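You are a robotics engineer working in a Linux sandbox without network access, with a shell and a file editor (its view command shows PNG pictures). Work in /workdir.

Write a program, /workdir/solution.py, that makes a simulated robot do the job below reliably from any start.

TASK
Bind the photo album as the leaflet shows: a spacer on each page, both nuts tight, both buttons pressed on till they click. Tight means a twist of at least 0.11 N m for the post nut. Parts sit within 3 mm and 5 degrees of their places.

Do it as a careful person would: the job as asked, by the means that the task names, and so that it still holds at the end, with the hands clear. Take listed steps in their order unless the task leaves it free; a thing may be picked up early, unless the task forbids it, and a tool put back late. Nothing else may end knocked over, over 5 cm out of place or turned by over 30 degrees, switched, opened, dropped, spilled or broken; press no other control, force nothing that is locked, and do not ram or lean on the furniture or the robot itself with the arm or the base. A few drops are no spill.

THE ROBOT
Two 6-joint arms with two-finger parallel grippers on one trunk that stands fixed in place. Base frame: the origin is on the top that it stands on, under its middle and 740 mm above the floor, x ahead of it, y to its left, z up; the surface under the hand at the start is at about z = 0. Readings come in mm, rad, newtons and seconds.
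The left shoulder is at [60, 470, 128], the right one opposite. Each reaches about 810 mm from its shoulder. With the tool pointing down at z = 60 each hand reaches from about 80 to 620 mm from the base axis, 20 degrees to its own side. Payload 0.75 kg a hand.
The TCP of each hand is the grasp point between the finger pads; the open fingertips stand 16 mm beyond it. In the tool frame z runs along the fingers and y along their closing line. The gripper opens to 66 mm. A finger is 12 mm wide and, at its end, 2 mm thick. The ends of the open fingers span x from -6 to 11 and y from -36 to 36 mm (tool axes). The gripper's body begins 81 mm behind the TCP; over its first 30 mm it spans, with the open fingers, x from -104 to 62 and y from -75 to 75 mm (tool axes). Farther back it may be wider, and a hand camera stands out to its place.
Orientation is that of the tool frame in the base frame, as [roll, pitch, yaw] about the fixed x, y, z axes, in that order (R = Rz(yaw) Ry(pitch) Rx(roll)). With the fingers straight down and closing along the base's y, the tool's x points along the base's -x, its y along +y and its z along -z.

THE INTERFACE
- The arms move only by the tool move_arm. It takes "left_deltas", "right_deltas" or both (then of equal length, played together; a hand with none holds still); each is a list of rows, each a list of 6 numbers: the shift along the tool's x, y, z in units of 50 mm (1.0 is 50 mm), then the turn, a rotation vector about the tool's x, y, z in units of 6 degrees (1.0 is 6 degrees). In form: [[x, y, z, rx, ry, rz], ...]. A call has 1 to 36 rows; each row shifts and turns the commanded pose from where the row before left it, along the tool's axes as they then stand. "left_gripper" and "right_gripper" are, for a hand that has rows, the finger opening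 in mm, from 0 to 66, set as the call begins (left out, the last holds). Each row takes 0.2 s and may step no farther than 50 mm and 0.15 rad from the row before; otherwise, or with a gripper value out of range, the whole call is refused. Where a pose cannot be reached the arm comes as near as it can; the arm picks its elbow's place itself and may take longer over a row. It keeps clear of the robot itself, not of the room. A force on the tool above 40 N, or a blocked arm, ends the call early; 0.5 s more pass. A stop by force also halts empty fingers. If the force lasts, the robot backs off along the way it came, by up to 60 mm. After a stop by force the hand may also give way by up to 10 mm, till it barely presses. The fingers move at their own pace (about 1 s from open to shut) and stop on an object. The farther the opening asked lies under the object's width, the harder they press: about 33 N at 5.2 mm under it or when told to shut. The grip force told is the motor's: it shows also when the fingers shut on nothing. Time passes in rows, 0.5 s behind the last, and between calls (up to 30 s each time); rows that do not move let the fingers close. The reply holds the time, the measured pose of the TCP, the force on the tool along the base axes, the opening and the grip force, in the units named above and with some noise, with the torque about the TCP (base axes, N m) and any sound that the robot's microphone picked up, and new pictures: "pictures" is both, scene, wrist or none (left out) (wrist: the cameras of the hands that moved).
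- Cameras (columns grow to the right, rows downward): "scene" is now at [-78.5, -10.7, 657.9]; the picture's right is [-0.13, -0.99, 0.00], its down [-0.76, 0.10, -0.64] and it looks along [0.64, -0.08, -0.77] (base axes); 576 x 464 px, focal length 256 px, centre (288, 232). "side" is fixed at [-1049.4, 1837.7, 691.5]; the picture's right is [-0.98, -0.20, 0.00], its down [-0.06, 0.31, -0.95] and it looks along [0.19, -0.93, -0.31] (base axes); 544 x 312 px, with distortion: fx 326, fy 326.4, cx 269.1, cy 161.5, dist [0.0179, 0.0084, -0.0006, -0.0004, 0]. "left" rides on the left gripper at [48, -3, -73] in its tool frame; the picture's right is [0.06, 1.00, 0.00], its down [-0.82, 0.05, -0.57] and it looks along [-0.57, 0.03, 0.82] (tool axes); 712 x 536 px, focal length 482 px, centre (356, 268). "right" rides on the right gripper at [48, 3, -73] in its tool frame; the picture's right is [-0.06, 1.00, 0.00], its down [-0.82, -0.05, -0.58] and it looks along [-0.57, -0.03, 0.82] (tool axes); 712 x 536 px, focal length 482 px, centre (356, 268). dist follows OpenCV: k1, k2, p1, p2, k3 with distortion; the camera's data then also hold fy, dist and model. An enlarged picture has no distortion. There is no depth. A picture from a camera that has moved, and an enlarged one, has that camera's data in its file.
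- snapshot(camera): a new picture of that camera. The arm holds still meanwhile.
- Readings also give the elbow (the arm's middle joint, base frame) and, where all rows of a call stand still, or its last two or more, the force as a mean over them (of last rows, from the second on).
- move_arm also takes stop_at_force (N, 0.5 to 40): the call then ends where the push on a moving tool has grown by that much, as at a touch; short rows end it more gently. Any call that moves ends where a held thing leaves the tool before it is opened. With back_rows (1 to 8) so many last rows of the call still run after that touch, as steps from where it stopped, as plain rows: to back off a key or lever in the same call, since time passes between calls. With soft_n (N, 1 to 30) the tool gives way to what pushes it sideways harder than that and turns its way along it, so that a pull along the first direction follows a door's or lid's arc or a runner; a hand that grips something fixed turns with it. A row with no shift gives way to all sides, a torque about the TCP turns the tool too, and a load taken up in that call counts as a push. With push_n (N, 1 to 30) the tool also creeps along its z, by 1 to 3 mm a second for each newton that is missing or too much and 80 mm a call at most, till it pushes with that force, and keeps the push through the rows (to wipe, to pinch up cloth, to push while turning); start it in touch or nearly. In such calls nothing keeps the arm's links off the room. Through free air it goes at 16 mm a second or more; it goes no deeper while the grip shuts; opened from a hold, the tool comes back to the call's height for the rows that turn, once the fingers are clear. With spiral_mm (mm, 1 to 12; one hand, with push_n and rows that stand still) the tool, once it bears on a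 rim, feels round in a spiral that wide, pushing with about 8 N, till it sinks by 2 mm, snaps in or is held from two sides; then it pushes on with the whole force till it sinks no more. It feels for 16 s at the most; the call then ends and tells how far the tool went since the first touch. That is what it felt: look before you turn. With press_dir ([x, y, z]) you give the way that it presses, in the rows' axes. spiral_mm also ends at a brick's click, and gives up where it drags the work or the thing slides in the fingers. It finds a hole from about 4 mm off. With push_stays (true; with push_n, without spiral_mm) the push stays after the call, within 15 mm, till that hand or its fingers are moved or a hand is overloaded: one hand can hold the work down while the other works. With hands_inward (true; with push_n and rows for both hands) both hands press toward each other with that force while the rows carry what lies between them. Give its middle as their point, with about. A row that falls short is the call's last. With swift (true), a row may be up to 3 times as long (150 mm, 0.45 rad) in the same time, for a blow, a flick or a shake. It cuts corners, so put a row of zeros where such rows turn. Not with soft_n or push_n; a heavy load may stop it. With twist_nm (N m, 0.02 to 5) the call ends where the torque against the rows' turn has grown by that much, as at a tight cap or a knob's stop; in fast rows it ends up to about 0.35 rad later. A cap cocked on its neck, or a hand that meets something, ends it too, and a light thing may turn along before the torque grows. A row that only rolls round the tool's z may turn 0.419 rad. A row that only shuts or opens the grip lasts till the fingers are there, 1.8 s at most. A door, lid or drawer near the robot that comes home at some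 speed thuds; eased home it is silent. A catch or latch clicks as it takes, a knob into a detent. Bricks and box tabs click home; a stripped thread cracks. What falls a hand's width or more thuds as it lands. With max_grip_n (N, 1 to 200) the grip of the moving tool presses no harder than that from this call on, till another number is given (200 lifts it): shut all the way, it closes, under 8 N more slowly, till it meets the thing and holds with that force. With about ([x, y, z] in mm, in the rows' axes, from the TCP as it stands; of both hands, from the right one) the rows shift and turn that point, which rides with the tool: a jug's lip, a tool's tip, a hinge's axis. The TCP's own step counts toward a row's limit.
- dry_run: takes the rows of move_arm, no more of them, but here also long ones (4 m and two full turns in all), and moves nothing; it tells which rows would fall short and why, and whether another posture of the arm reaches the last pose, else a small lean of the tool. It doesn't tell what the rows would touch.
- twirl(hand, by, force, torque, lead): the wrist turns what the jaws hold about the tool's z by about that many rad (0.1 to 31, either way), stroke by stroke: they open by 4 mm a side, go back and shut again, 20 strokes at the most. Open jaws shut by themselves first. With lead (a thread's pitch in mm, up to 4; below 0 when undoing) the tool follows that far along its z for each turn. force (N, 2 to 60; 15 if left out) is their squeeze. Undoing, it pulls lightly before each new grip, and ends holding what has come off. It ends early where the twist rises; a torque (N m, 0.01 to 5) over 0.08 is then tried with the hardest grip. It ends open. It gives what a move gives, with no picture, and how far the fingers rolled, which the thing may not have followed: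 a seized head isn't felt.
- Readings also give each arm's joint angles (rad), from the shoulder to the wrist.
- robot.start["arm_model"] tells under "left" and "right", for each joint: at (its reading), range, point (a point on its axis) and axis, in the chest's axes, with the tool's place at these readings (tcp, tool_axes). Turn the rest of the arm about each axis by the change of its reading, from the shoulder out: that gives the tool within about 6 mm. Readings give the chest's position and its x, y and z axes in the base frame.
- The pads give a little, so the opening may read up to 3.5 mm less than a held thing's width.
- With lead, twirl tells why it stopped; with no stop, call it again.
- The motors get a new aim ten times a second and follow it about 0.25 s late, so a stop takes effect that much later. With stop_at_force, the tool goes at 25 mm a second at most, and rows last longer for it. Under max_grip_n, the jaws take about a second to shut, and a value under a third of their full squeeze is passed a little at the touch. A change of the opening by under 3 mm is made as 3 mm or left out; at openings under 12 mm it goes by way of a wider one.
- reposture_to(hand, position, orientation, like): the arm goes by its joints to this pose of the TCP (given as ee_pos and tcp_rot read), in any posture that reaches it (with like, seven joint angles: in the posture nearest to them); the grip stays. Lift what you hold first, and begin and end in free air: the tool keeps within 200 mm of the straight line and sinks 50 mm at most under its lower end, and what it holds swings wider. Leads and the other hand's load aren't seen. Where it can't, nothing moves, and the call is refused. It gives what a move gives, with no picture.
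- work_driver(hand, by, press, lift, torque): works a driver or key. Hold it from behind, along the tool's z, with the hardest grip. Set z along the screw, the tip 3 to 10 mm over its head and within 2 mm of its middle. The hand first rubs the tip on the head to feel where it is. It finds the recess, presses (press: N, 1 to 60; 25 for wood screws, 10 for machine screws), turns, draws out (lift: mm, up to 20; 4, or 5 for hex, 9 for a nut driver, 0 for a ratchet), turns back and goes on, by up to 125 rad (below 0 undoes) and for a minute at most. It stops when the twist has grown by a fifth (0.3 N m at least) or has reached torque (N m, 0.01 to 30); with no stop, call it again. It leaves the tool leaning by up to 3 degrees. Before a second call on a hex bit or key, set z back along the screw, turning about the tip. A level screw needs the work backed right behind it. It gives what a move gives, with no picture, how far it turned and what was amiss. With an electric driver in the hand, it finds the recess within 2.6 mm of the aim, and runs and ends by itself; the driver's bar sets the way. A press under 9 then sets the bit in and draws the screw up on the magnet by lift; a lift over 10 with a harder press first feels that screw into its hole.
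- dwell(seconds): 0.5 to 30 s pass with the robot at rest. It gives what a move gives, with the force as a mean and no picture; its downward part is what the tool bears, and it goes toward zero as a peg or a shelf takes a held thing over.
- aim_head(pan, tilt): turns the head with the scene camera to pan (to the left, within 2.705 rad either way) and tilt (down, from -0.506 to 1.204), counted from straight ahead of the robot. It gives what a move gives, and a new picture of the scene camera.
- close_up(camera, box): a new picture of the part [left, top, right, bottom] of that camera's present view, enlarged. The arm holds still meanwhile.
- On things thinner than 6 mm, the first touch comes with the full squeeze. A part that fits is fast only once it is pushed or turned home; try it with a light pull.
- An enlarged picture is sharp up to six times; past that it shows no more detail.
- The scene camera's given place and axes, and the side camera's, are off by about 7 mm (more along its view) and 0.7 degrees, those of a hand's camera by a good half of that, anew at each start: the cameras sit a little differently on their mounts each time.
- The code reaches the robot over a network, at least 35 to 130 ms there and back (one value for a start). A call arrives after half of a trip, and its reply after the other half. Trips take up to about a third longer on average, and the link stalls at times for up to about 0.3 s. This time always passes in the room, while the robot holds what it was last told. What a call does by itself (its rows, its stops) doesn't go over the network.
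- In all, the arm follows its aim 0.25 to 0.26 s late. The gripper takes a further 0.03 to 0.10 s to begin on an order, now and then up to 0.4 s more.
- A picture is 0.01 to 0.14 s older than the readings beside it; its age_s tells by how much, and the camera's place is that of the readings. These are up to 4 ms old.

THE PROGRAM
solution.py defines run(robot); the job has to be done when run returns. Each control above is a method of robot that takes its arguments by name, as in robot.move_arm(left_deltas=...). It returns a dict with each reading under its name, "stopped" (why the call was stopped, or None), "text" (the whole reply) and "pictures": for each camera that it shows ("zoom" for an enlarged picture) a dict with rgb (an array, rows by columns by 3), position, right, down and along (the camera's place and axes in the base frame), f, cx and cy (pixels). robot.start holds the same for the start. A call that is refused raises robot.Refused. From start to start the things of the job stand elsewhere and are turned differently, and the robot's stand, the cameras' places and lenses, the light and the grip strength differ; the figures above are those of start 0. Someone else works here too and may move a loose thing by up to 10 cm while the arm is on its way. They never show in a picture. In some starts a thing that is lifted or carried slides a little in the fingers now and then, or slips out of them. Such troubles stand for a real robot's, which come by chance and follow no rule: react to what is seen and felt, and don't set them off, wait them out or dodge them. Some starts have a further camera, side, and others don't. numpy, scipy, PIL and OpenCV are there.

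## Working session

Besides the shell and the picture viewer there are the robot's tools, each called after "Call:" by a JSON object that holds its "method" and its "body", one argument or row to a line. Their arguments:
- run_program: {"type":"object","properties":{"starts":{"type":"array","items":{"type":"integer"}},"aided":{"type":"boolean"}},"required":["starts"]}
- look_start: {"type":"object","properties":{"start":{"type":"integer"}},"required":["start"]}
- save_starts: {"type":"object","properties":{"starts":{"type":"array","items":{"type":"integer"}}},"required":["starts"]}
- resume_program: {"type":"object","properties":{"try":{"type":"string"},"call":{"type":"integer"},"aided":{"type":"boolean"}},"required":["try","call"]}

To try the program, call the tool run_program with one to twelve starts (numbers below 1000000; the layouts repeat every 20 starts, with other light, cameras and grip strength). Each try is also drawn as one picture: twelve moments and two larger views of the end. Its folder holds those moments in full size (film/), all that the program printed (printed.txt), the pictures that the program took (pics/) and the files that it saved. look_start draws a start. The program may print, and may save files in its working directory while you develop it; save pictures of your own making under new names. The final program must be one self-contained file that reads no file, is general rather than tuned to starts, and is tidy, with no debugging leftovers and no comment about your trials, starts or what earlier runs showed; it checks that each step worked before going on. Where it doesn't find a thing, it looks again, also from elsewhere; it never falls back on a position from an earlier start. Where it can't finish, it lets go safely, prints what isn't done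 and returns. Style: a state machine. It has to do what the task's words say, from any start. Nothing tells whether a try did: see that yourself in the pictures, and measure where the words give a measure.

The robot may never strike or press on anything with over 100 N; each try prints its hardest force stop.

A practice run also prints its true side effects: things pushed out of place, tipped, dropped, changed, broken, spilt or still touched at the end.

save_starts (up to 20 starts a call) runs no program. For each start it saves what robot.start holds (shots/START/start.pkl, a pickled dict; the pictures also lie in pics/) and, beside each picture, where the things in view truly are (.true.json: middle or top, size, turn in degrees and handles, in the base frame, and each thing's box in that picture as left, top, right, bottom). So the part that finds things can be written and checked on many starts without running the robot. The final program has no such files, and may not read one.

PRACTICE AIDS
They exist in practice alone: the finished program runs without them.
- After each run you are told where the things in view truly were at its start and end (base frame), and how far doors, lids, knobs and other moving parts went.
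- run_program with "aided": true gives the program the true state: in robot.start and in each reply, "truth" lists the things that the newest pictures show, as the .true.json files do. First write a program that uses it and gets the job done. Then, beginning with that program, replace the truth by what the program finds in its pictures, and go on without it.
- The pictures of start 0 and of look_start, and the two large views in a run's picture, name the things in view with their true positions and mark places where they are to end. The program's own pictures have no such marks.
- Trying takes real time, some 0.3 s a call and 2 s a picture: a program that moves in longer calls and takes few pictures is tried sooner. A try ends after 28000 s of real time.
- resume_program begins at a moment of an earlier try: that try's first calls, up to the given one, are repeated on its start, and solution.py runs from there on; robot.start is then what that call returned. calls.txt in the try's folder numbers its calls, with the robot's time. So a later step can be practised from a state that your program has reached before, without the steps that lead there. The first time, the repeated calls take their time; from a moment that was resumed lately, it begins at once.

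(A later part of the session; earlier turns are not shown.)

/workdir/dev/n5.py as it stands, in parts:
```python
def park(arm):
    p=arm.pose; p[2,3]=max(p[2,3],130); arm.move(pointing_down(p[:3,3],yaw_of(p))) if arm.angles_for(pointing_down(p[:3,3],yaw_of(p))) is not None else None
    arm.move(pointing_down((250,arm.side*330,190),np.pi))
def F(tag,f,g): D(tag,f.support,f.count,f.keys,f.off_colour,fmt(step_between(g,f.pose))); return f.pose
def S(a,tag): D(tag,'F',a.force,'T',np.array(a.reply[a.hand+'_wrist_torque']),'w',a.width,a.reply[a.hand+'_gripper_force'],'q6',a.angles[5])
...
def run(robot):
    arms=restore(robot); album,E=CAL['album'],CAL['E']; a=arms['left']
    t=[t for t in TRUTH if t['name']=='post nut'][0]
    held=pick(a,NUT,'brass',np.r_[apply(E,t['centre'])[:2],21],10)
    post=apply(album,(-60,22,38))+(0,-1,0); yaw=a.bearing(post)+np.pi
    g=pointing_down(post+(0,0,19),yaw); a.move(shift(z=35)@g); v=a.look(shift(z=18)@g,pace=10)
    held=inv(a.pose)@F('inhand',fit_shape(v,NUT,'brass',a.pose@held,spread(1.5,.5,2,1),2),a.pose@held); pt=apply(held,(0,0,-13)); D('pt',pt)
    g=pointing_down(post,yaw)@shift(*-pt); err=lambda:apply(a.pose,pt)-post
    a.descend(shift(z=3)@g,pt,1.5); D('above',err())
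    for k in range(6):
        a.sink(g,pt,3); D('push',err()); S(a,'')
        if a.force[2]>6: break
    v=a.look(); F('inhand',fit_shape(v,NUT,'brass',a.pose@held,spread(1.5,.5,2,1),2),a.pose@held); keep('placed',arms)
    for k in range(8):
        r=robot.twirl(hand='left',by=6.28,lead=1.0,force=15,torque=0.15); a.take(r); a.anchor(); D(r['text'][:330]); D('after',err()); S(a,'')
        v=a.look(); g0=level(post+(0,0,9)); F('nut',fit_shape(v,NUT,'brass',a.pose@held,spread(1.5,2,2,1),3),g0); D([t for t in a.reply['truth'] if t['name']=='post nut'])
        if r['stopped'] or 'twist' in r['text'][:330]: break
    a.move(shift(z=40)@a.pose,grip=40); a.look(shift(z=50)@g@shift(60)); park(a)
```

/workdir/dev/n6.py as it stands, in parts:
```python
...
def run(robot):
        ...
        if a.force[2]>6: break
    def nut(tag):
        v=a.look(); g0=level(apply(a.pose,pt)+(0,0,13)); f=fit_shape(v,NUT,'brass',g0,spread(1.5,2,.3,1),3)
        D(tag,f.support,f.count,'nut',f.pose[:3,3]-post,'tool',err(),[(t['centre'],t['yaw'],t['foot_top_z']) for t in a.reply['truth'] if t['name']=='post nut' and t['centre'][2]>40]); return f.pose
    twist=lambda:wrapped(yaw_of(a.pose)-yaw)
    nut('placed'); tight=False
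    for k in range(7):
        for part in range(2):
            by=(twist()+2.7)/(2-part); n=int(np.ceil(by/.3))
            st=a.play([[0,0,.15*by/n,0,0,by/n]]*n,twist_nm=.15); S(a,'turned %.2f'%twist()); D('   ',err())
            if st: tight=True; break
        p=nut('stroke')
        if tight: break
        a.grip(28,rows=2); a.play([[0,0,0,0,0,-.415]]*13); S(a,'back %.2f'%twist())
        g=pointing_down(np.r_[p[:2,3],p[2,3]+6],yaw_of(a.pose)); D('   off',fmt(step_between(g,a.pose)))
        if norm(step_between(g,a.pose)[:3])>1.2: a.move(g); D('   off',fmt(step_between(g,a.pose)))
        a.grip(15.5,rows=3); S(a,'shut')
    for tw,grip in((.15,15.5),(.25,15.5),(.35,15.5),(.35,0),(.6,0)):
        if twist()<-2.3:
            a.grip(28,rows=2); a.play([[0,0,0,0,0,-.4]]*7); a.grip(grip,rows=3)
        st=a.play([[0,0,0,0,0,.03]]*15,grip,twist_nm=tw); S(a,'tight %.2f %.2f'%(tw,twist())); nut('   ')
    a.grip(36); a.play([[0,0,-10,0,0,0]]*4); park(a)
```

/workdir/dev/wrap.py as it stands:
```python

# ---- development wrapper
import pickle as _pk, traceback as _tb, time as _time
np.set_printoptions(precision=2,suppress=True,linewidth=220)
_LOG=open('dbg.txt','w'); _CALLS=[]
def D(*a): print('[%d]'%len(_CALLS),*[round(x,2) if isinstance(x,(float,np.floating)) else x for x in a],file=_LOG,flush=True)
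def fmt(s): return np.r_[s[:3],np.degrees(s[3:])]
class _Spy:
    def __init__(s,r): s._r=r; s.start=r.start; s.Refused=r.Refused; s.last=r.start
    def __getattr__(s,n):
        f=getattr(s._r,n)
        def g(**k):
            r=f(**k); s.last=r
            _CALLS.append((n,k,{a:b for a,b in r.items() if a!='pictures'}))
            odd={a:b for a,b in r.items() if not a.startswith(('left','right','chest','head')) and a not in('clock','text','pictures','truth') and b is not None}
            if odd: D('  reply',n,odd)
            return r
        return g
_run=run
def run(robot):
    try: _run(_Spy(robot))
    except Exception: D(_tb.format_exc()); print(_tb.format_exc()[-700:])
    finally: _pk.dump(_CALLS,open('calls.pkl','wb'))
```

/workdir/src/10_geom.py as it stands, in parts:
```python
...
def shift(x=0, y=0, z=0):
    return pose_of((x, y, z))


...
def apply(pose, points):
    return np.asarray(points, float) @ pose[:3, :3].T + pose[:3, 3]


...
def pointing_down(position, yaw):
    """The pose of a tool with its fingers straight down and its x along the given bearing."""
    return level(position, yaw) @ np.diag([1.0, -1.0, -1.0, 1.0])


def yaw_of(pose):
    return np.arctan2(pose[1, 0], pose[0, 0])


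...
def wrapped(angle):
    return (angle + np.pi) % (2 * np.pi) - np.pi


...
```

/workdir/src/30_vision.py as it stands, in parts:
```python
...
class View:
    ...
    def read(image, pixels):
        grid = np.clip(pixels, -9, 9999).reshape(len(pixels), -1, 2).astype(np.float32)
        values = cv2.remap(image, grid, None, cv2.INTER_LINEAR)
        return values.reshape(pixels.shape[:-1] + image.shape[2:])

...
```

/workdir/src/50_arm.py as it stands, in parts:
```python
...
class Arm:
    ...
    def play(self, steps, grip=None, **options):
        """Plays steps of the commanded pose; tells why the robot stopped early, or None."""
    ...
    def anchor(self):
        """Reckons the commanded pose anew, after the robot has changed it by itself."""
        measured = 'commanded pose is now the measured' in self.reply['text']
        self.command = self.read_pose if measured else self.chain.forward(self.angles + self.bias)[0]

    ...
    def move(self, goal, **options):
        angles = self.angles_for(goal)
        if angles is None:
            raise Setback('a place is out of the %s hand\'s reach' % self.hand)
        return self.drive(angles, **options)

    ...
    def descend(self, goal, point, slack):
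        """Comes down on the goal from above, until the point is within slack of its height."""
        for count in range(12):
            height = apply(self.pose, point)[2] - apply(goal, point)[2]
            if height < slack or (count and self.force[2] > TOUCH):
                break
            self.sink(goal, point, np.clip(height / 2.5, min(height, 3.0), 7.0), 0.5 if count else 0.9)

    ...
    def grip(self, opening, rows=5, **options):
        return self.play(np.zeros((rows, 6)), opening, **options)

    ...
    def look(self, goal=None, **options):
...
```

Call:
{"method": "resume_program", "body": {
  "try": "013_start18",
  "call": 299,
  "aided": true
}}

```text
start 18: the program ran to its end; ended at 634 s after 87 calls; force stops 0; side effects: none; picture: runs/017_start18/film.png
truly, at the start (base frame, mm): album page middle [360.0, -282.0, 19.0], turned -90.0 degrees; spacer strip middle [405.0, 392.0, 18.0], turned 0.0 degrees; album page middle [270.0, 222.0, 19.0], turned -90.0 degrees; spacer strip middle [405.0, 362.0, 18.0], turned 0.0 degrees; album page middle [450.0, 222.0, 19.0], turned -90.0 degrees; spacer strip middle [405.0, 332.0, 18.0], turned 0.0 degrees; album page middle [270.0, -282.0, 19.0], turned -90.0 degrees; spacer strip middle [405.0, -398.0, 18.0], turned 0.0 degrees; album page middle [360.0, 222.0, 19.0], turned -90.0 degrees; spacer strip middle [405.0, -440.0, 18.0], turned 0.0 degrees; front cover middle [450.0, -282.0, 21.0], turned -90.0 degrees; post nut middle [292.0, 370.0, 14.0], turned -90.0 degrees; post nut middle [173.0, 207.0, 7.0], turned -127.0 degrees; snap button middle [335.0, -479.0, 6.0], turned -57.0 degrees; snap button middle [165.0, -231.0, 6.0], turned -179.0 degrees;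 right page board middle [360.0, -330.0, 8.0], turned -90.0 degrees
truly, at the end (base frame, mm): album page middle [354.0, -18.0, 27.0], turned -114.0 degrees; album page middle [354.0, -17.0, 32.0], turned -114.0 degrees; album page middle [354.0, -17.0, 37.0], turned -114.0 degrees; album page middle [354.0, -17.0, 42.0], turned -114.0 degrees; album page middle [354.0, -18.0, 47.0], turned -114.0 degrees; front cover middle [354.0, -18.0, 54.0], turned -114.0 degrees; post nut middle [399.0, 28.0, 62.0], turned -61.0 degrees; post nut middle [173.0, 207.0, 7.0], turned -127.0 degrees; snap button middle [335.0, -479.0, 6.0], turned -57.0 degrees; snap button middle [165.0, -231.0, 6.0], turned -179.0 degrees; left page board middle [360.0, 270.0, 8.0], turned -90.0 degrees; right page board middle [360.0, -330.0, 8.0], turned -90.0 degrees; eyelet tin middle [265.0, -575.0, 15.0], turned -84.0 degrees; red tape gun middle [149.0, -678.0, 29.0], turned 0.0 degrees; back cover middle [354.0, -17.0, 42.0], turned -114.0 degrees; binding cradle middle [375.0, -30.0, 10.0], turned -90.0 degrees
```

```bash
cd /workdir; cat runs/$(ls runs | tail -1)/dbg.txt | cut -c1-260
```

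```text
[2] see 1.0 56 1.0 0.06 [-2.42 -0.45 -0.97 -0.12 -0.26 -0.  ]
[3] see 1.0 60 1.0 0.01 [ 0.44 -0.37 -0.61 -0.08 -0.65  0.  ]
[10] down [ 0.03  0.03  0.53  0.08 -0.16  0.21]
[11] shut F [-0.9 -0.4  3.3] T [-0.03 -0.1   0.01] w 19.2 17.7 q6 -0.02
[11] [ 0.16  0.39  1.31 -0.04 -0.13 -0.25]
[15] inhand 0.79 38 0.62 0.12 [-0.05  0.71  0.05  0.54 -0.91  0.  ]
[15] pt [ 0.05  0.43 17.64]
[18] above [-0.13  0.24  3.65]
[19] push [-0.33  0.97  2.09]
[19]  F [ 1.4 -3.1 -2. ] T [-0.12 -0.01  0.02] w 19.2 18.2 q6 -0.01
[20] push [-0.    1.3   2.32]
[20]  F [-0.5  0.4 -1.9] T [0.1  0.04 0.06] w 19.2 18.3 q6 -0.01
[21] push [ 0.11 -1.01  2.27]
[21]  F [ 4.2 -5.   2.1] T [0.1  0.01 0.04] w 19.2 17.9 q6 -0.01
[22] push [ 0.63 -1.65  1.44]
[22]  F [ 2.9 -4.4  1.9] T [0.1  0.01 0.05] w 19.2 18.1 q6 -0.01
[23] push [ 0.51  0.53 -5.52]
[23]  F [ 6.7 -8.8  5. ] T [0.07 0.11 0.03] w 19.2 18.0 q6 -0.01
[24] push [ 0.57  0.43 -5.65]
[24]  F [ 6.9 -7.8  5. ] T [0.12 0.07 0.03] w 19.2 18.1 q6 -0.01
[25] placed 0.79 38 nut [0.13 0.86 8.21] tool [ 0.71  0.45 -5.62] [([397.0, 30.0, 61.0], -119.0, [55.0, 68.0])]
[26] turned -1.35 F [-0.6  1.5 -0.1] T [-0.1  -0.09  0.09] w 19.2 18.3 q6 -1.36
[26]     [-0.28  0.34 -5.75]
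[27] turned -2.70 F [ 2.9 -4.1  0.7] T [-0.05  0.14  0.08] w 19.2 18.5 q6 -2.71
[27]     [-0.8   0.88 -5.63]
[28] stroke 0.79 38 nut [-0.23  0.96  7.71] tool [-0.71  0.89 -5.73] [([397.0, 30.0, 61.0], 86.0, [55.0, 68.0])]
[30] back 2.67 F [-1.6  1.9  0.4] T [ 0.03  0.   -0.03] w 28.1 0.2 q6 2.65
[30]    off [-0.27 -0.13  0.21 -0.02  0.11  0.  ]
[31] shut F [ 1.  -2.1  2.5] T [0.16 0.04 0.06] w 18.9 16.3 q6 2.67
[32] turned 0.01 F [-0.3  0.6  0.5] T [0.   0.01 0.09] w 18.9 16.5 q6 -0.01
[32]     [ 0.89  0.95 -4.07]
[33] turned -2.70 F [-1.   0.6  1. ] T [0.02 0.17 0.09] w 18.9 16.4 q6 -2.71
[33]     [-0.79  1.12 -4.41]
[34] stroke 0.91 43 nut [-0.84  1.16  6.1 ] tool [-0.82  1.15 -4.41] [([397.0, 30.0, 61.0], 138.0, [54.0, 67.0])]
[36] back 2.68 F [-1.2  2.3 -0.9] T [-0.07 -0.03 -0.06] w 28.1 0.1 q6 2.67
[36]    off [-0.29 -0.44  1.19  0.02  0.09 -0.  ]
[37]    off [-1.51  0.41  1.05 -0.18 -0.29 -0.48]
[38] shut F [-6.5  8.1  0.3] T [-0.07 -0.15 -0.14] w 18.9 16.5 q6 2.68
[39] turned 0.00 F [-0.9 -1.3 -0.4] T [ 0.03 -0.05  0.07] w 18.9 15.6 q6 -0.01
[39]     [ 0.34 -0.03 -1.66]
[40] turned -2.70 F [-1.1  3.8 -2.1] T [ 0.02 -0.1   0.08] w 18.9 15.6 q6 -2.71
[40]     [-0.88  0.97 -3.48]
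[41] stroke 0.83 39 nut [0.5  0.18 9.7 ] tool [-0.98  0.77 -3.48] [([398.0, 29.0, 63.0], -170.0, [57.0, 70.0])]
[43] back 2.67 F [ 1.6 -0.9  0.6] T [ 0.07  0.03 -0.05] w 27.8 0.1 q6 2.66
[43]    off [-0.75  1.28  2.45  0.   -0.16  0.  ]
[44]    off [ 0.5   0.69 -7.01  0.08  0.13 -0.33]
[45] shut F [-2.6  3.   1.6] T [0.15 0.08 0.06] w 18.6 15.4 q6 2.66
[46] turned -0.00 F [-2.1  1.2 -0.2] T [0.03 0.15 0.06] w 18.6 15.8 q6 -0.02
[46]     [ 2.16 -1.16  4.69]
[47] turned -2.70 F [ 3.5 -4.4  3.6] T [0.04 0.06 0.04] w 18.6 15.4 q6 -2.71
[47]     [ 2.76 -1.99  4.2 ]
[48] stroke 0.0 0 nut [ 2.75 -1.99 17.1 ] tool [ 2.75 -1.99  4.1 ] [([399.0, 28.0, 62.0], -117.0, [56.0, 69.0])]
[50] back 2.68 F [-3.7  4.7 -0.7] T [-0.09  0.03 -0.06] w 27.8 0.0 q6 2.67
[50]    off [-1.13  0.02  1.36  0.08  0.48 -0.  ]
[51]    off [ 1.24 -1.64 -4.74  0.1   0.37 -0.25]
[52] shut F [-7.5 10.1 -1.1] T [-0.07  0.01  0.07] w 15.7 0.1 q6 2.67
[53] turned -0.01 F [ 1.  -2.7  0.4] T [0.07 0.08 0.02] w 15.7 0.0 q6 -0.01
[53]     [ 2.22 -5.95  7.42]
[54] turned -2.70 F [-4.2  4.3 -0.3] T [-0.09 -0.05  0.07] w 15.7 0.0 q6 -2.71
[54]     [ 1.75 -6.45  7.93]
[55] stroke 0.0 0 nut [ 1.66 -5.92 21.16] tool [ 1.66 -5.92  8.16] [([399.0, 28.0, 62.0], -129.0, [56.0, 69.0])]
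[57] back 2.68 F [-5.3  7.  -2.3] T [-0.03 -0.07 -0.07] w 27.8 0.0 q6 2.66
[57]    off [-2.34 -3.07  1.68  0.25  0.24 -0.  ]
[58]    off [ 0.18 -0.77 -2.16  0.27  0.6  -0.08]
[59] shut F [-7.3  9.3 -1. ] T [-0.04 -0.11  0.07] w 15.7 0.0 q6 2.67
[60] turned -0.01 F [-2.6  1.5  0. ] T [0.05 0.07 0.08] w 15.7 0.0 q6 -0.01
[60]     [ 2.01 -6.82 10.17]
[61] turned -2.70 F [-3.1  4.9 -0.3] T [0.06 0.03 0.05] w 15.7 0.1 q6 -2.7
[61]     [ 2.03 -8.14 11.99]
[62] stroke 0.19 7 nut [ 4.3  -7.77 23.48] tool [ 2.03 -8.22 11.9 ] [([399.0, 28.0, 62.0], -61.0, [56.0, 69.0])]
[64] back 2.67 F [ 0.1 -0.6  0.6] T [-0.07 -0.02 -0.05] w 27.8 0.0 q6 2.67
[64]    off [ 0.08  2.26  1.1   0.15  0.59 -0.  ]
[65]    off [-0.6   2.01 -2.46  0.01  0.11  0.48]
[66] shut F [-7.3  7.4 -1.3] T [-0.01  0.06  0.04] w 15.7 0.1 q6 2.66
[67] turned -0.01 F [ 2.  -2.9  0.9] T [0.06 0.09 0.07] w 15.7 0.0 q6 -0.02
[67]     [ 4.86 -7.9  12.46]
[68] turned -2.70 F [ 3.4 -3.8  1.5] T [0.06 0.08 0.06] w 15.7 0.0 q6 -2.7
[68]     [ 5.64 -8.4  12.77]
[69] stroke 0.0 0 nut [ 5.77 -8.52 25.27] tool [ 5.77 -8.52 12.27] [([399.0, 28.0, 62.0], -61.0, [56.0, 69.0])]
[71] back 2.67 F [-7.   8.5 -1.7] T [-0.11 -0.02 -0.06] w 27.8 0.0 q6 2.67
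[71]    off [-0.88  0.31  1.94  0.09 -0.45  0.  ]
[72]    off [  3.48  -0.83 -11.93   0.36   0.98   0.07]
[73] shut F [ 4.  -6.2  1. ] T [0.09 0.01 0.06] w 15.7 0.1 q6 2.66
[74] tight 0.15 2.23 F [-3.9  5.4 -2.3] T [-0.1  -0.01  0.1 ] w 15.7 0.1 q6 2.22
[75]     0.0 0 nut [  6.66 -10.76  32.89] tool [  6.66 -10.76  19.89] [([399.0, 28.0, 62.0], -61.0, [56.0, 69.0])]
[76] tight 0.25 1.78 F [-2.6  2.9 -0.9] T [0.06 0.09 0.08] w 15.7 0.0 q6 1.77
[77]     0.0 0 nut [  8.18 -12.39  36.94] tool [  8.18 -12.39  23.94] [([399.0, 28.0, 62.0], -61.0, [56.0, 69.0])]
[78] tight 0.35 1.33 F [ 2.2 -3.5 -1.4] T [-0.08  0.02  0.08] w 15.7 0.0 q6 1.32
[79]     0.0 0 nut [ 7.36 -9.78 31.52] tool [ 7.36 -9.78 18.52] [([399.0, 28.0, 62.0], -61.0, [56.0, 69.0])]
[80] tight 0.35 0.88 F [-4.8  6.9 -2.9] T [-0.01 -0.12  0.1 ] w 0.0 25.5 q6 0.86
[81]     0.0 0 nut [ 8.67 -9.15 36.91] tool [ 8.67 -9.15 23.91] [([399.0, 28.0, 62.0], -61.0, [56.0, 69.0])]
[82] tight 0.60 0.42 F [-0.2  0.2 -0.2] T [-0.01 -0.07  0.08] w 0.0 25.7 q6 0.41
[83]     0.0 0 nut [  8.99 -10.47  36.16] tool [  8.99 -10.47  23.16] [([399.0, 28.0, 62.0], -61.0, [56.0, 69.0])]
```

```bash
cd /workdir
python3 - <<'EOF'
s=open('dev/n5.py').read()
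a=s.index("    v=a.look(); F('inhand'")
s=s[:a]+'''    def nut(tag):
        v=a.look(); D(tag,[(t['name'][:5],t['centre'],t['yaw'],t['tilt'],t['foot_top_z']) for t in a.reply['truth'] if t['name'] in('post nut','front cover') and t['centre'][2]>40])
    twist=lambda:wrapped(yaw_of(a.pose)-yaw)
    def said(): D('   said',[l for l in a.reply['text'].split('\\n') if not l.startswith(('right','chest','head','left_','clock','left joints'))],a.reply.get('left_mean force'))
    tight=False; tip=np.array([0,0,16.]); post=post+(0,1,0)
    off=lambda:apply(a.pose,tip)-post
    def regrip():
        a.play([[0,0,-3.5,0,0,0]]*2+[[0,0,0,0,0,-(2.7-twist())/13]]*13,34); D('back %.2f'%twist(),off())
        g=pointing_down(np.r_[post[:2],56+16],yaw_of(a.pose))
        if off()[2]<2 or norm(off()[:2])>3: a.move(shift(z=10)@g); D('  up',off())
        a.descend(g,tip,1.5); D('  at',off())
    for k in range(9):
        by=twist()+2.7; n=int(np.ceil(by/.41))
        st=a.play([[0]*6]*(3 if k else 0)+[[0,0,0,0,0,by/n]]*n,16.5,twist_nm=.12,push_n=5); a.anchor(); S(a,'turned %.2f'%twist()); D('   ',off()); said()
        nut('stroke')
        if st: break
        regrip()
    for tw,grip in((.12,15.5),(.2,15.5),(.3,15.5),(.3,0),(.6,0)):
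        if twist()<-2: regrip()
        st=a.play([[0]*6]*3+[[0,0,0,0,0,.04]]*15,grip,twist_nm=tw,push_n=5); a.anchor(); S(a,'tight %.2f %.2f'%(tw,twist())); D('   ',off()); said(); nut('   ')
    a.grip(36); a.play([[0,0,-10,0,0,0]]*4); park(a)
'''
open('dev/n7.py','w').write(s)
EOF
python3 dev/mkres.py 013_start18 dev/n7.py
```

```text
(no output)
```

Call:
{"method": "resume_program", "body": {
  "try": "013_start18",
  "call": 299,
  "aided": true
}}

```text
start 18: the program ran to its end; ended at 605 s after 68 calls; force stops 0; side effects: none; picture: runs/018_start18/film.png
truly, at the start (base frame, mm): album page middle [360.0, -282.0, 19.0], turned -90.0 degrees; spacer strip middle [405.0, 392.0, 18.0], turned 0.0 degrees; album page middle [270.0, 222.0, 19.0], turned -90.0 degrees; spacer strip middle [405.0, 362.0, 18.0], turned 0.0 degrees; album page middle [450.0, 222.0, 19.0], turned -90.0 degrees; spacer strip middle [405.0, 332.0, 18.0], turned 0.0 degrees; album page middle [270.0, -282.0, 19.0], turned -90.0 degrees; spacer strip middle [405.0, -398.0, 18.0], turned 0.0 degrees; album page middle [360.0, 222.0, 19.0], turned -90.0 degrees; spacer strip middle [405.0, -440.0, 18.0], turned 0.0 degrees; front cover middle [450.0, -282.0, 21.0], turned -90.0 degrees; post nut middle [292.0, 370.0, 14.0], turned -90.0 degrees; post nut middle [173.0, 207.0, 7.0], turned -127.0 degrees; snap button middle [335.0, -479.0, 6.0], turned -57.0 degrees; snap button middle [165.0, -231.0, 6.0], turned -179.0 degrees; right page board middle [360.0, -330.0, 8.0], turned -90.0 degrees
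truly, at the end (base frame, mm): album page middle [375.0, -31.0, 24.0], turned -90.0 degrees; spacer strip middle [397.0, -30.0, 45.0], turned -89.0 degrees; album page middle [375.0, -30.0, 29.0], turned -90.0 degrees; spacer strip middle [397.0, -30.0, 35.0], turned -90.0 degrees; album page middle [375.0, -30.0, 34.0], turned -90.0 degrees; spacer strip middle [397.0, -30.0, 30.0], turned -90.0 degrees; album page middle [375.0, -30.0, 39.0], turned -90.0 degrees; spacer strip middle [397.0, -31.0, 25.0], turned 90.0 degrees; album page middle [375.0, -30.0, 44.0], turned -89.0 degrees; spacer strip middle [397.0, -30.0, 40.0], turned 90.0 degrees; front cover middle [374.0, -30.0, 51.0], turned -90.0 degrees; post nut middle [397.0, 30.0, 59.0], turned 114.0 degrees; post nut middle [173.0, 207.0, 7.0], turned -127.0 degrees; snap button middle [335.0, -479.0, 6.0], turned -57.0 degrees; snap button middle [165.0, -231.0, 6.0], turned -179.0 degrees; left page board middle [360.0, 270.0, 8.0], turned -90.0 degrees
```

```bash
cd /workdir; cat runs/$(ls runs | tail -1)/dbg.txt | cut -c1-300 | grep -v "reply move" | tail -n +14
```

```text
[24]  F [  8.  -10.4   3.3] T [0.07 0.14 0.07] w 19.2 18.4 q6 -0.01
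[25] push [ 0.59  0.11 -5.53]
[25]  F [ 7.3 -8.7  4.6] T [ 0.09  0.17 -0.08] w 19.2 18.3 q6 -0.01
[26] push [ 0.66  0.03 -5.63]
[26]  F [ 5.6 -5.3  4.4] T [ 0.    0.04 -0.09] w 19.2 18.0 q6 -0.01
[27] push [ 0.56  0.03 -5.63]
[27]  F [ 4.9 -3.5  5.8] T [ 0.16  0.06 -0.05] w 19.2 18.1 q6 -0.01
[28] turned -2.69 F [ 2.7 -1.7  6.4] T [-0.02 -0.05  0.04] w 19.2 13.5 q6 -2.69
[28]     [ 0.08 -0.92 -5.2 ]
[28]    said [] None
[29] stroke [('front', [375.0, -31.0, 51.0], -90.0, 0, [46.0, 56.0]), ('post ', [397.0, 30.0, 61.0], 89.0, 0, [55.0, 68.0])]
[30] back 2.68 [-1.46 -0.31 -4.8 ]
[31]   up [-2.8   1.46 -4.38]
[31]   at [-2.8   1.46 -4.38]
[32] turned -2.70 F [0.1 1.  5.3] T [ 0.14 -0.03  0.09] w 18.9 12.5 q6 -2.71
[32]     [-1.52  0.17 -8.22]
[32]    said [] None
[33] stroke [('front', [375.0, -31.0, 51.0], -90.0, 0, [46.0, 56.0]), ('post ', [397.0, 29.0, 60.0], 145.0, 0, [54.0, 67.0])]
[34] back 2.68 [-0.46  1.03 -8.5 ]
[35]   up [-2.07  2.93 -7.55]
[35]   at [-2.07  2.93 -7.55]
[36] turned -2.70 F [-8.   9.7  3.9] T [-0.1  -0.01  0.13] w 19.2 12.2 q6 -2.71
[36]     [-3.15  0.79 -9.89]
[36]    said [] None
[37] stroke [('front', [376.0, -30.0, 51.0], -91.0, 0, [46.0, 56.0]), ('post ', [398.0, 29.0, 60.0], -152.0, 0, [53.0, 66.0])]
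[38] back 2.69 [-1.92 -0.25 -8.63]
[39]   up [-0.49 -1.27 -0.24]
[42]   at [ 1.03 -0.09 -6.61]
[43] turned -2.37 F [-2.1  2.3 -0.4] T [ 0.04  0.   -0.09] w 19.2 13.0 q6 -2.38
[43]     [-2.46 -0.38 -9.1 ]
[43]    said ['stopped in row 17 (left hand): the torque grew by the amount asked; the commanded pose is now the measured one'] None
[44] stroke [('front', [375.0, -30.0, 51.0], -90.0, 0, [46.0, 56.0]), ('post ', [398.0, 30.0, 59.0], -75.0, 0, [53.0, 66.0])]
[45] back 2.69 [-4.15 -0.41 -6.16]
[46]   up [ 0.43 -6.14 30.18]
[54]   at [ 0.08  0.09 -4.02]
[55] tight 0.12 2.10 F [-6.   7.4  7. ] T [0.04 0.2  0.09] w 18.9 17.1 q6 2.09
[55]     [ 0.83 -0.64 -4.95]
[55]    said [] None
[56]     [('front', [376.0, -30.0, 51.0], -90.0, 0, [46.0, 56.0]), ('post ', [398.0, 29.0, 59.0], -108.0, 0, [53.0, 66.0])]
[57] tight 0.20 1.51 F [-0.3  0.1  8. ] T [0.22 0.21 0.08] w 19.2 16.5 q6 1.49
[57]     [ 1.13 -0.97 -5.27]
[57]    said [] None
[58]     [('front', [376.0, -30.0, 51.0], -90.0, 0, [46.0, 56.0]), ('post ', [398.0, 29.0, 59.0], -143.0, 0, [52.0, 65.0])]
[59] tight 0.30 0.90 F [-0.1  0.   6.7] T [0.2  0.1  0.09] w 19.2 16.2 q6 0.88
[59]     [ 1.45 -1.3  -5.67]
[59]    said [] None
[60]     [('front', [376.0, -30.0, 51.0], -90.0, 0, [46.0, 56.0]), ('post ', [398.0, 29.0, 59.0], -178.0, 0, [52.0, 65.0])]
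[61] tight 0.30 0.31 F [-0.3  1.6  7. ] T [0.09 0.14 0.09] w 18.6 33.1 q6 0.29
[61]     [ 1.3  -1.51 -6.05]
[61]    said [] None
[62]     [('front', [376.0, -30.0, 51.0], -90.0, 0, [46.0, 56.0]), ('post ', [398.0, 29.0, 59.0], 148.0, 0, [52.0, 65.0])]
[63] tight 0.60 -0.29 F [-0.5  1.   6.6] T [0.02 0.22 0.05] w 18.4 32.2 q6 -0.31
[63]     [ 0.85 -1.83 -6.18]
[63]    said [] None
[64]     [('front', [376.0, -30.0, 51.0], -90.0, 0, [46.0, 56.0]), ('post ', [398.0, 29.0, 59.0], 113.0, 0, [52.0, 65.0])]
```

```bash
cd /workdir && ls && ls src dev runs && wc -l src/*.py dev/*.py
```

```text
dev
pics
runs
shots
solution.py
src
start0
v
dev:
base.py
c1.py
c2.py
c3.py
carve.py
ds.py
e1.py
e2.py
e3.py
e4.py
e5.py
e6.py
e7.py
g1.py
g2.py
g3.py
g4.py
h1.py
h2.py
j1.py
j2.py
lib.py
mkres.py
mont.py
n1.py
n2.py
n3.py
n4.py
n5.py
n6.py
n7.py
p1.py
p2.py
replay.py
s1.py
t1.py
t2.py
t3.py
t4.py
wrap.py

runs:
002_start0
003_start0
004_start0
005_start0
005_start3
006_start0
007_start0
007_start18
007_start19
007_start3
010_start18
011_start18
012_start1
012_start18
012_start8
013_start1
013_start18
013_start8
014_start8
015_start18
016_start18
017_start18
018_start18

src:
10_geom.py
20_shapes.py
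30_vision.py
40_body.py
50_arm.py
   92 src/10_geom.py
   89 src/20_shapes.py
  164 src/30_vision.py
   72 src/40_body.py
  169 src/50_arm.py
   53 dev/base.py
   55 dev/c1.py
   42 dev/c2.py
   13 dev/c3.py
   16 dev/carve.py
   12 dev/ds.py
   21 dev/e1.py
   30 dev/e2.py
   19 dev/e3.py
   18 dev/e4.py
   22 dev/e5.py
   14 dev/e6.py
   24 dev/e7.py
  117 dev/g1.py
   18 dev/g2.py
   22 dev/g3.py
   21 dev/g4.py
    9 dev/h1.py
   13 dev/h2.py
   20 dev/j1.py
   30 dev/j2.py
   17 dev/lib.py
   20 dev/mkres.py
    7 dev/mont.py
   19 dev/n1.py
   12 dev/n2.py
   21 dev/n3.py
   28 dev/n4.py
   30 dev/n5.py
   45 dev/n6.py
   45 dev/n7.py
   75 dev/p1.py
   83 dev/p2.py
   14 dev/replay.py
   12 dev/s1.py
   53 dev/t1.py
   22 dev/t2.py
   17 dev/t3.py
    9 dev/t4.py
   23 dev/wrap.py
 1727 total
```

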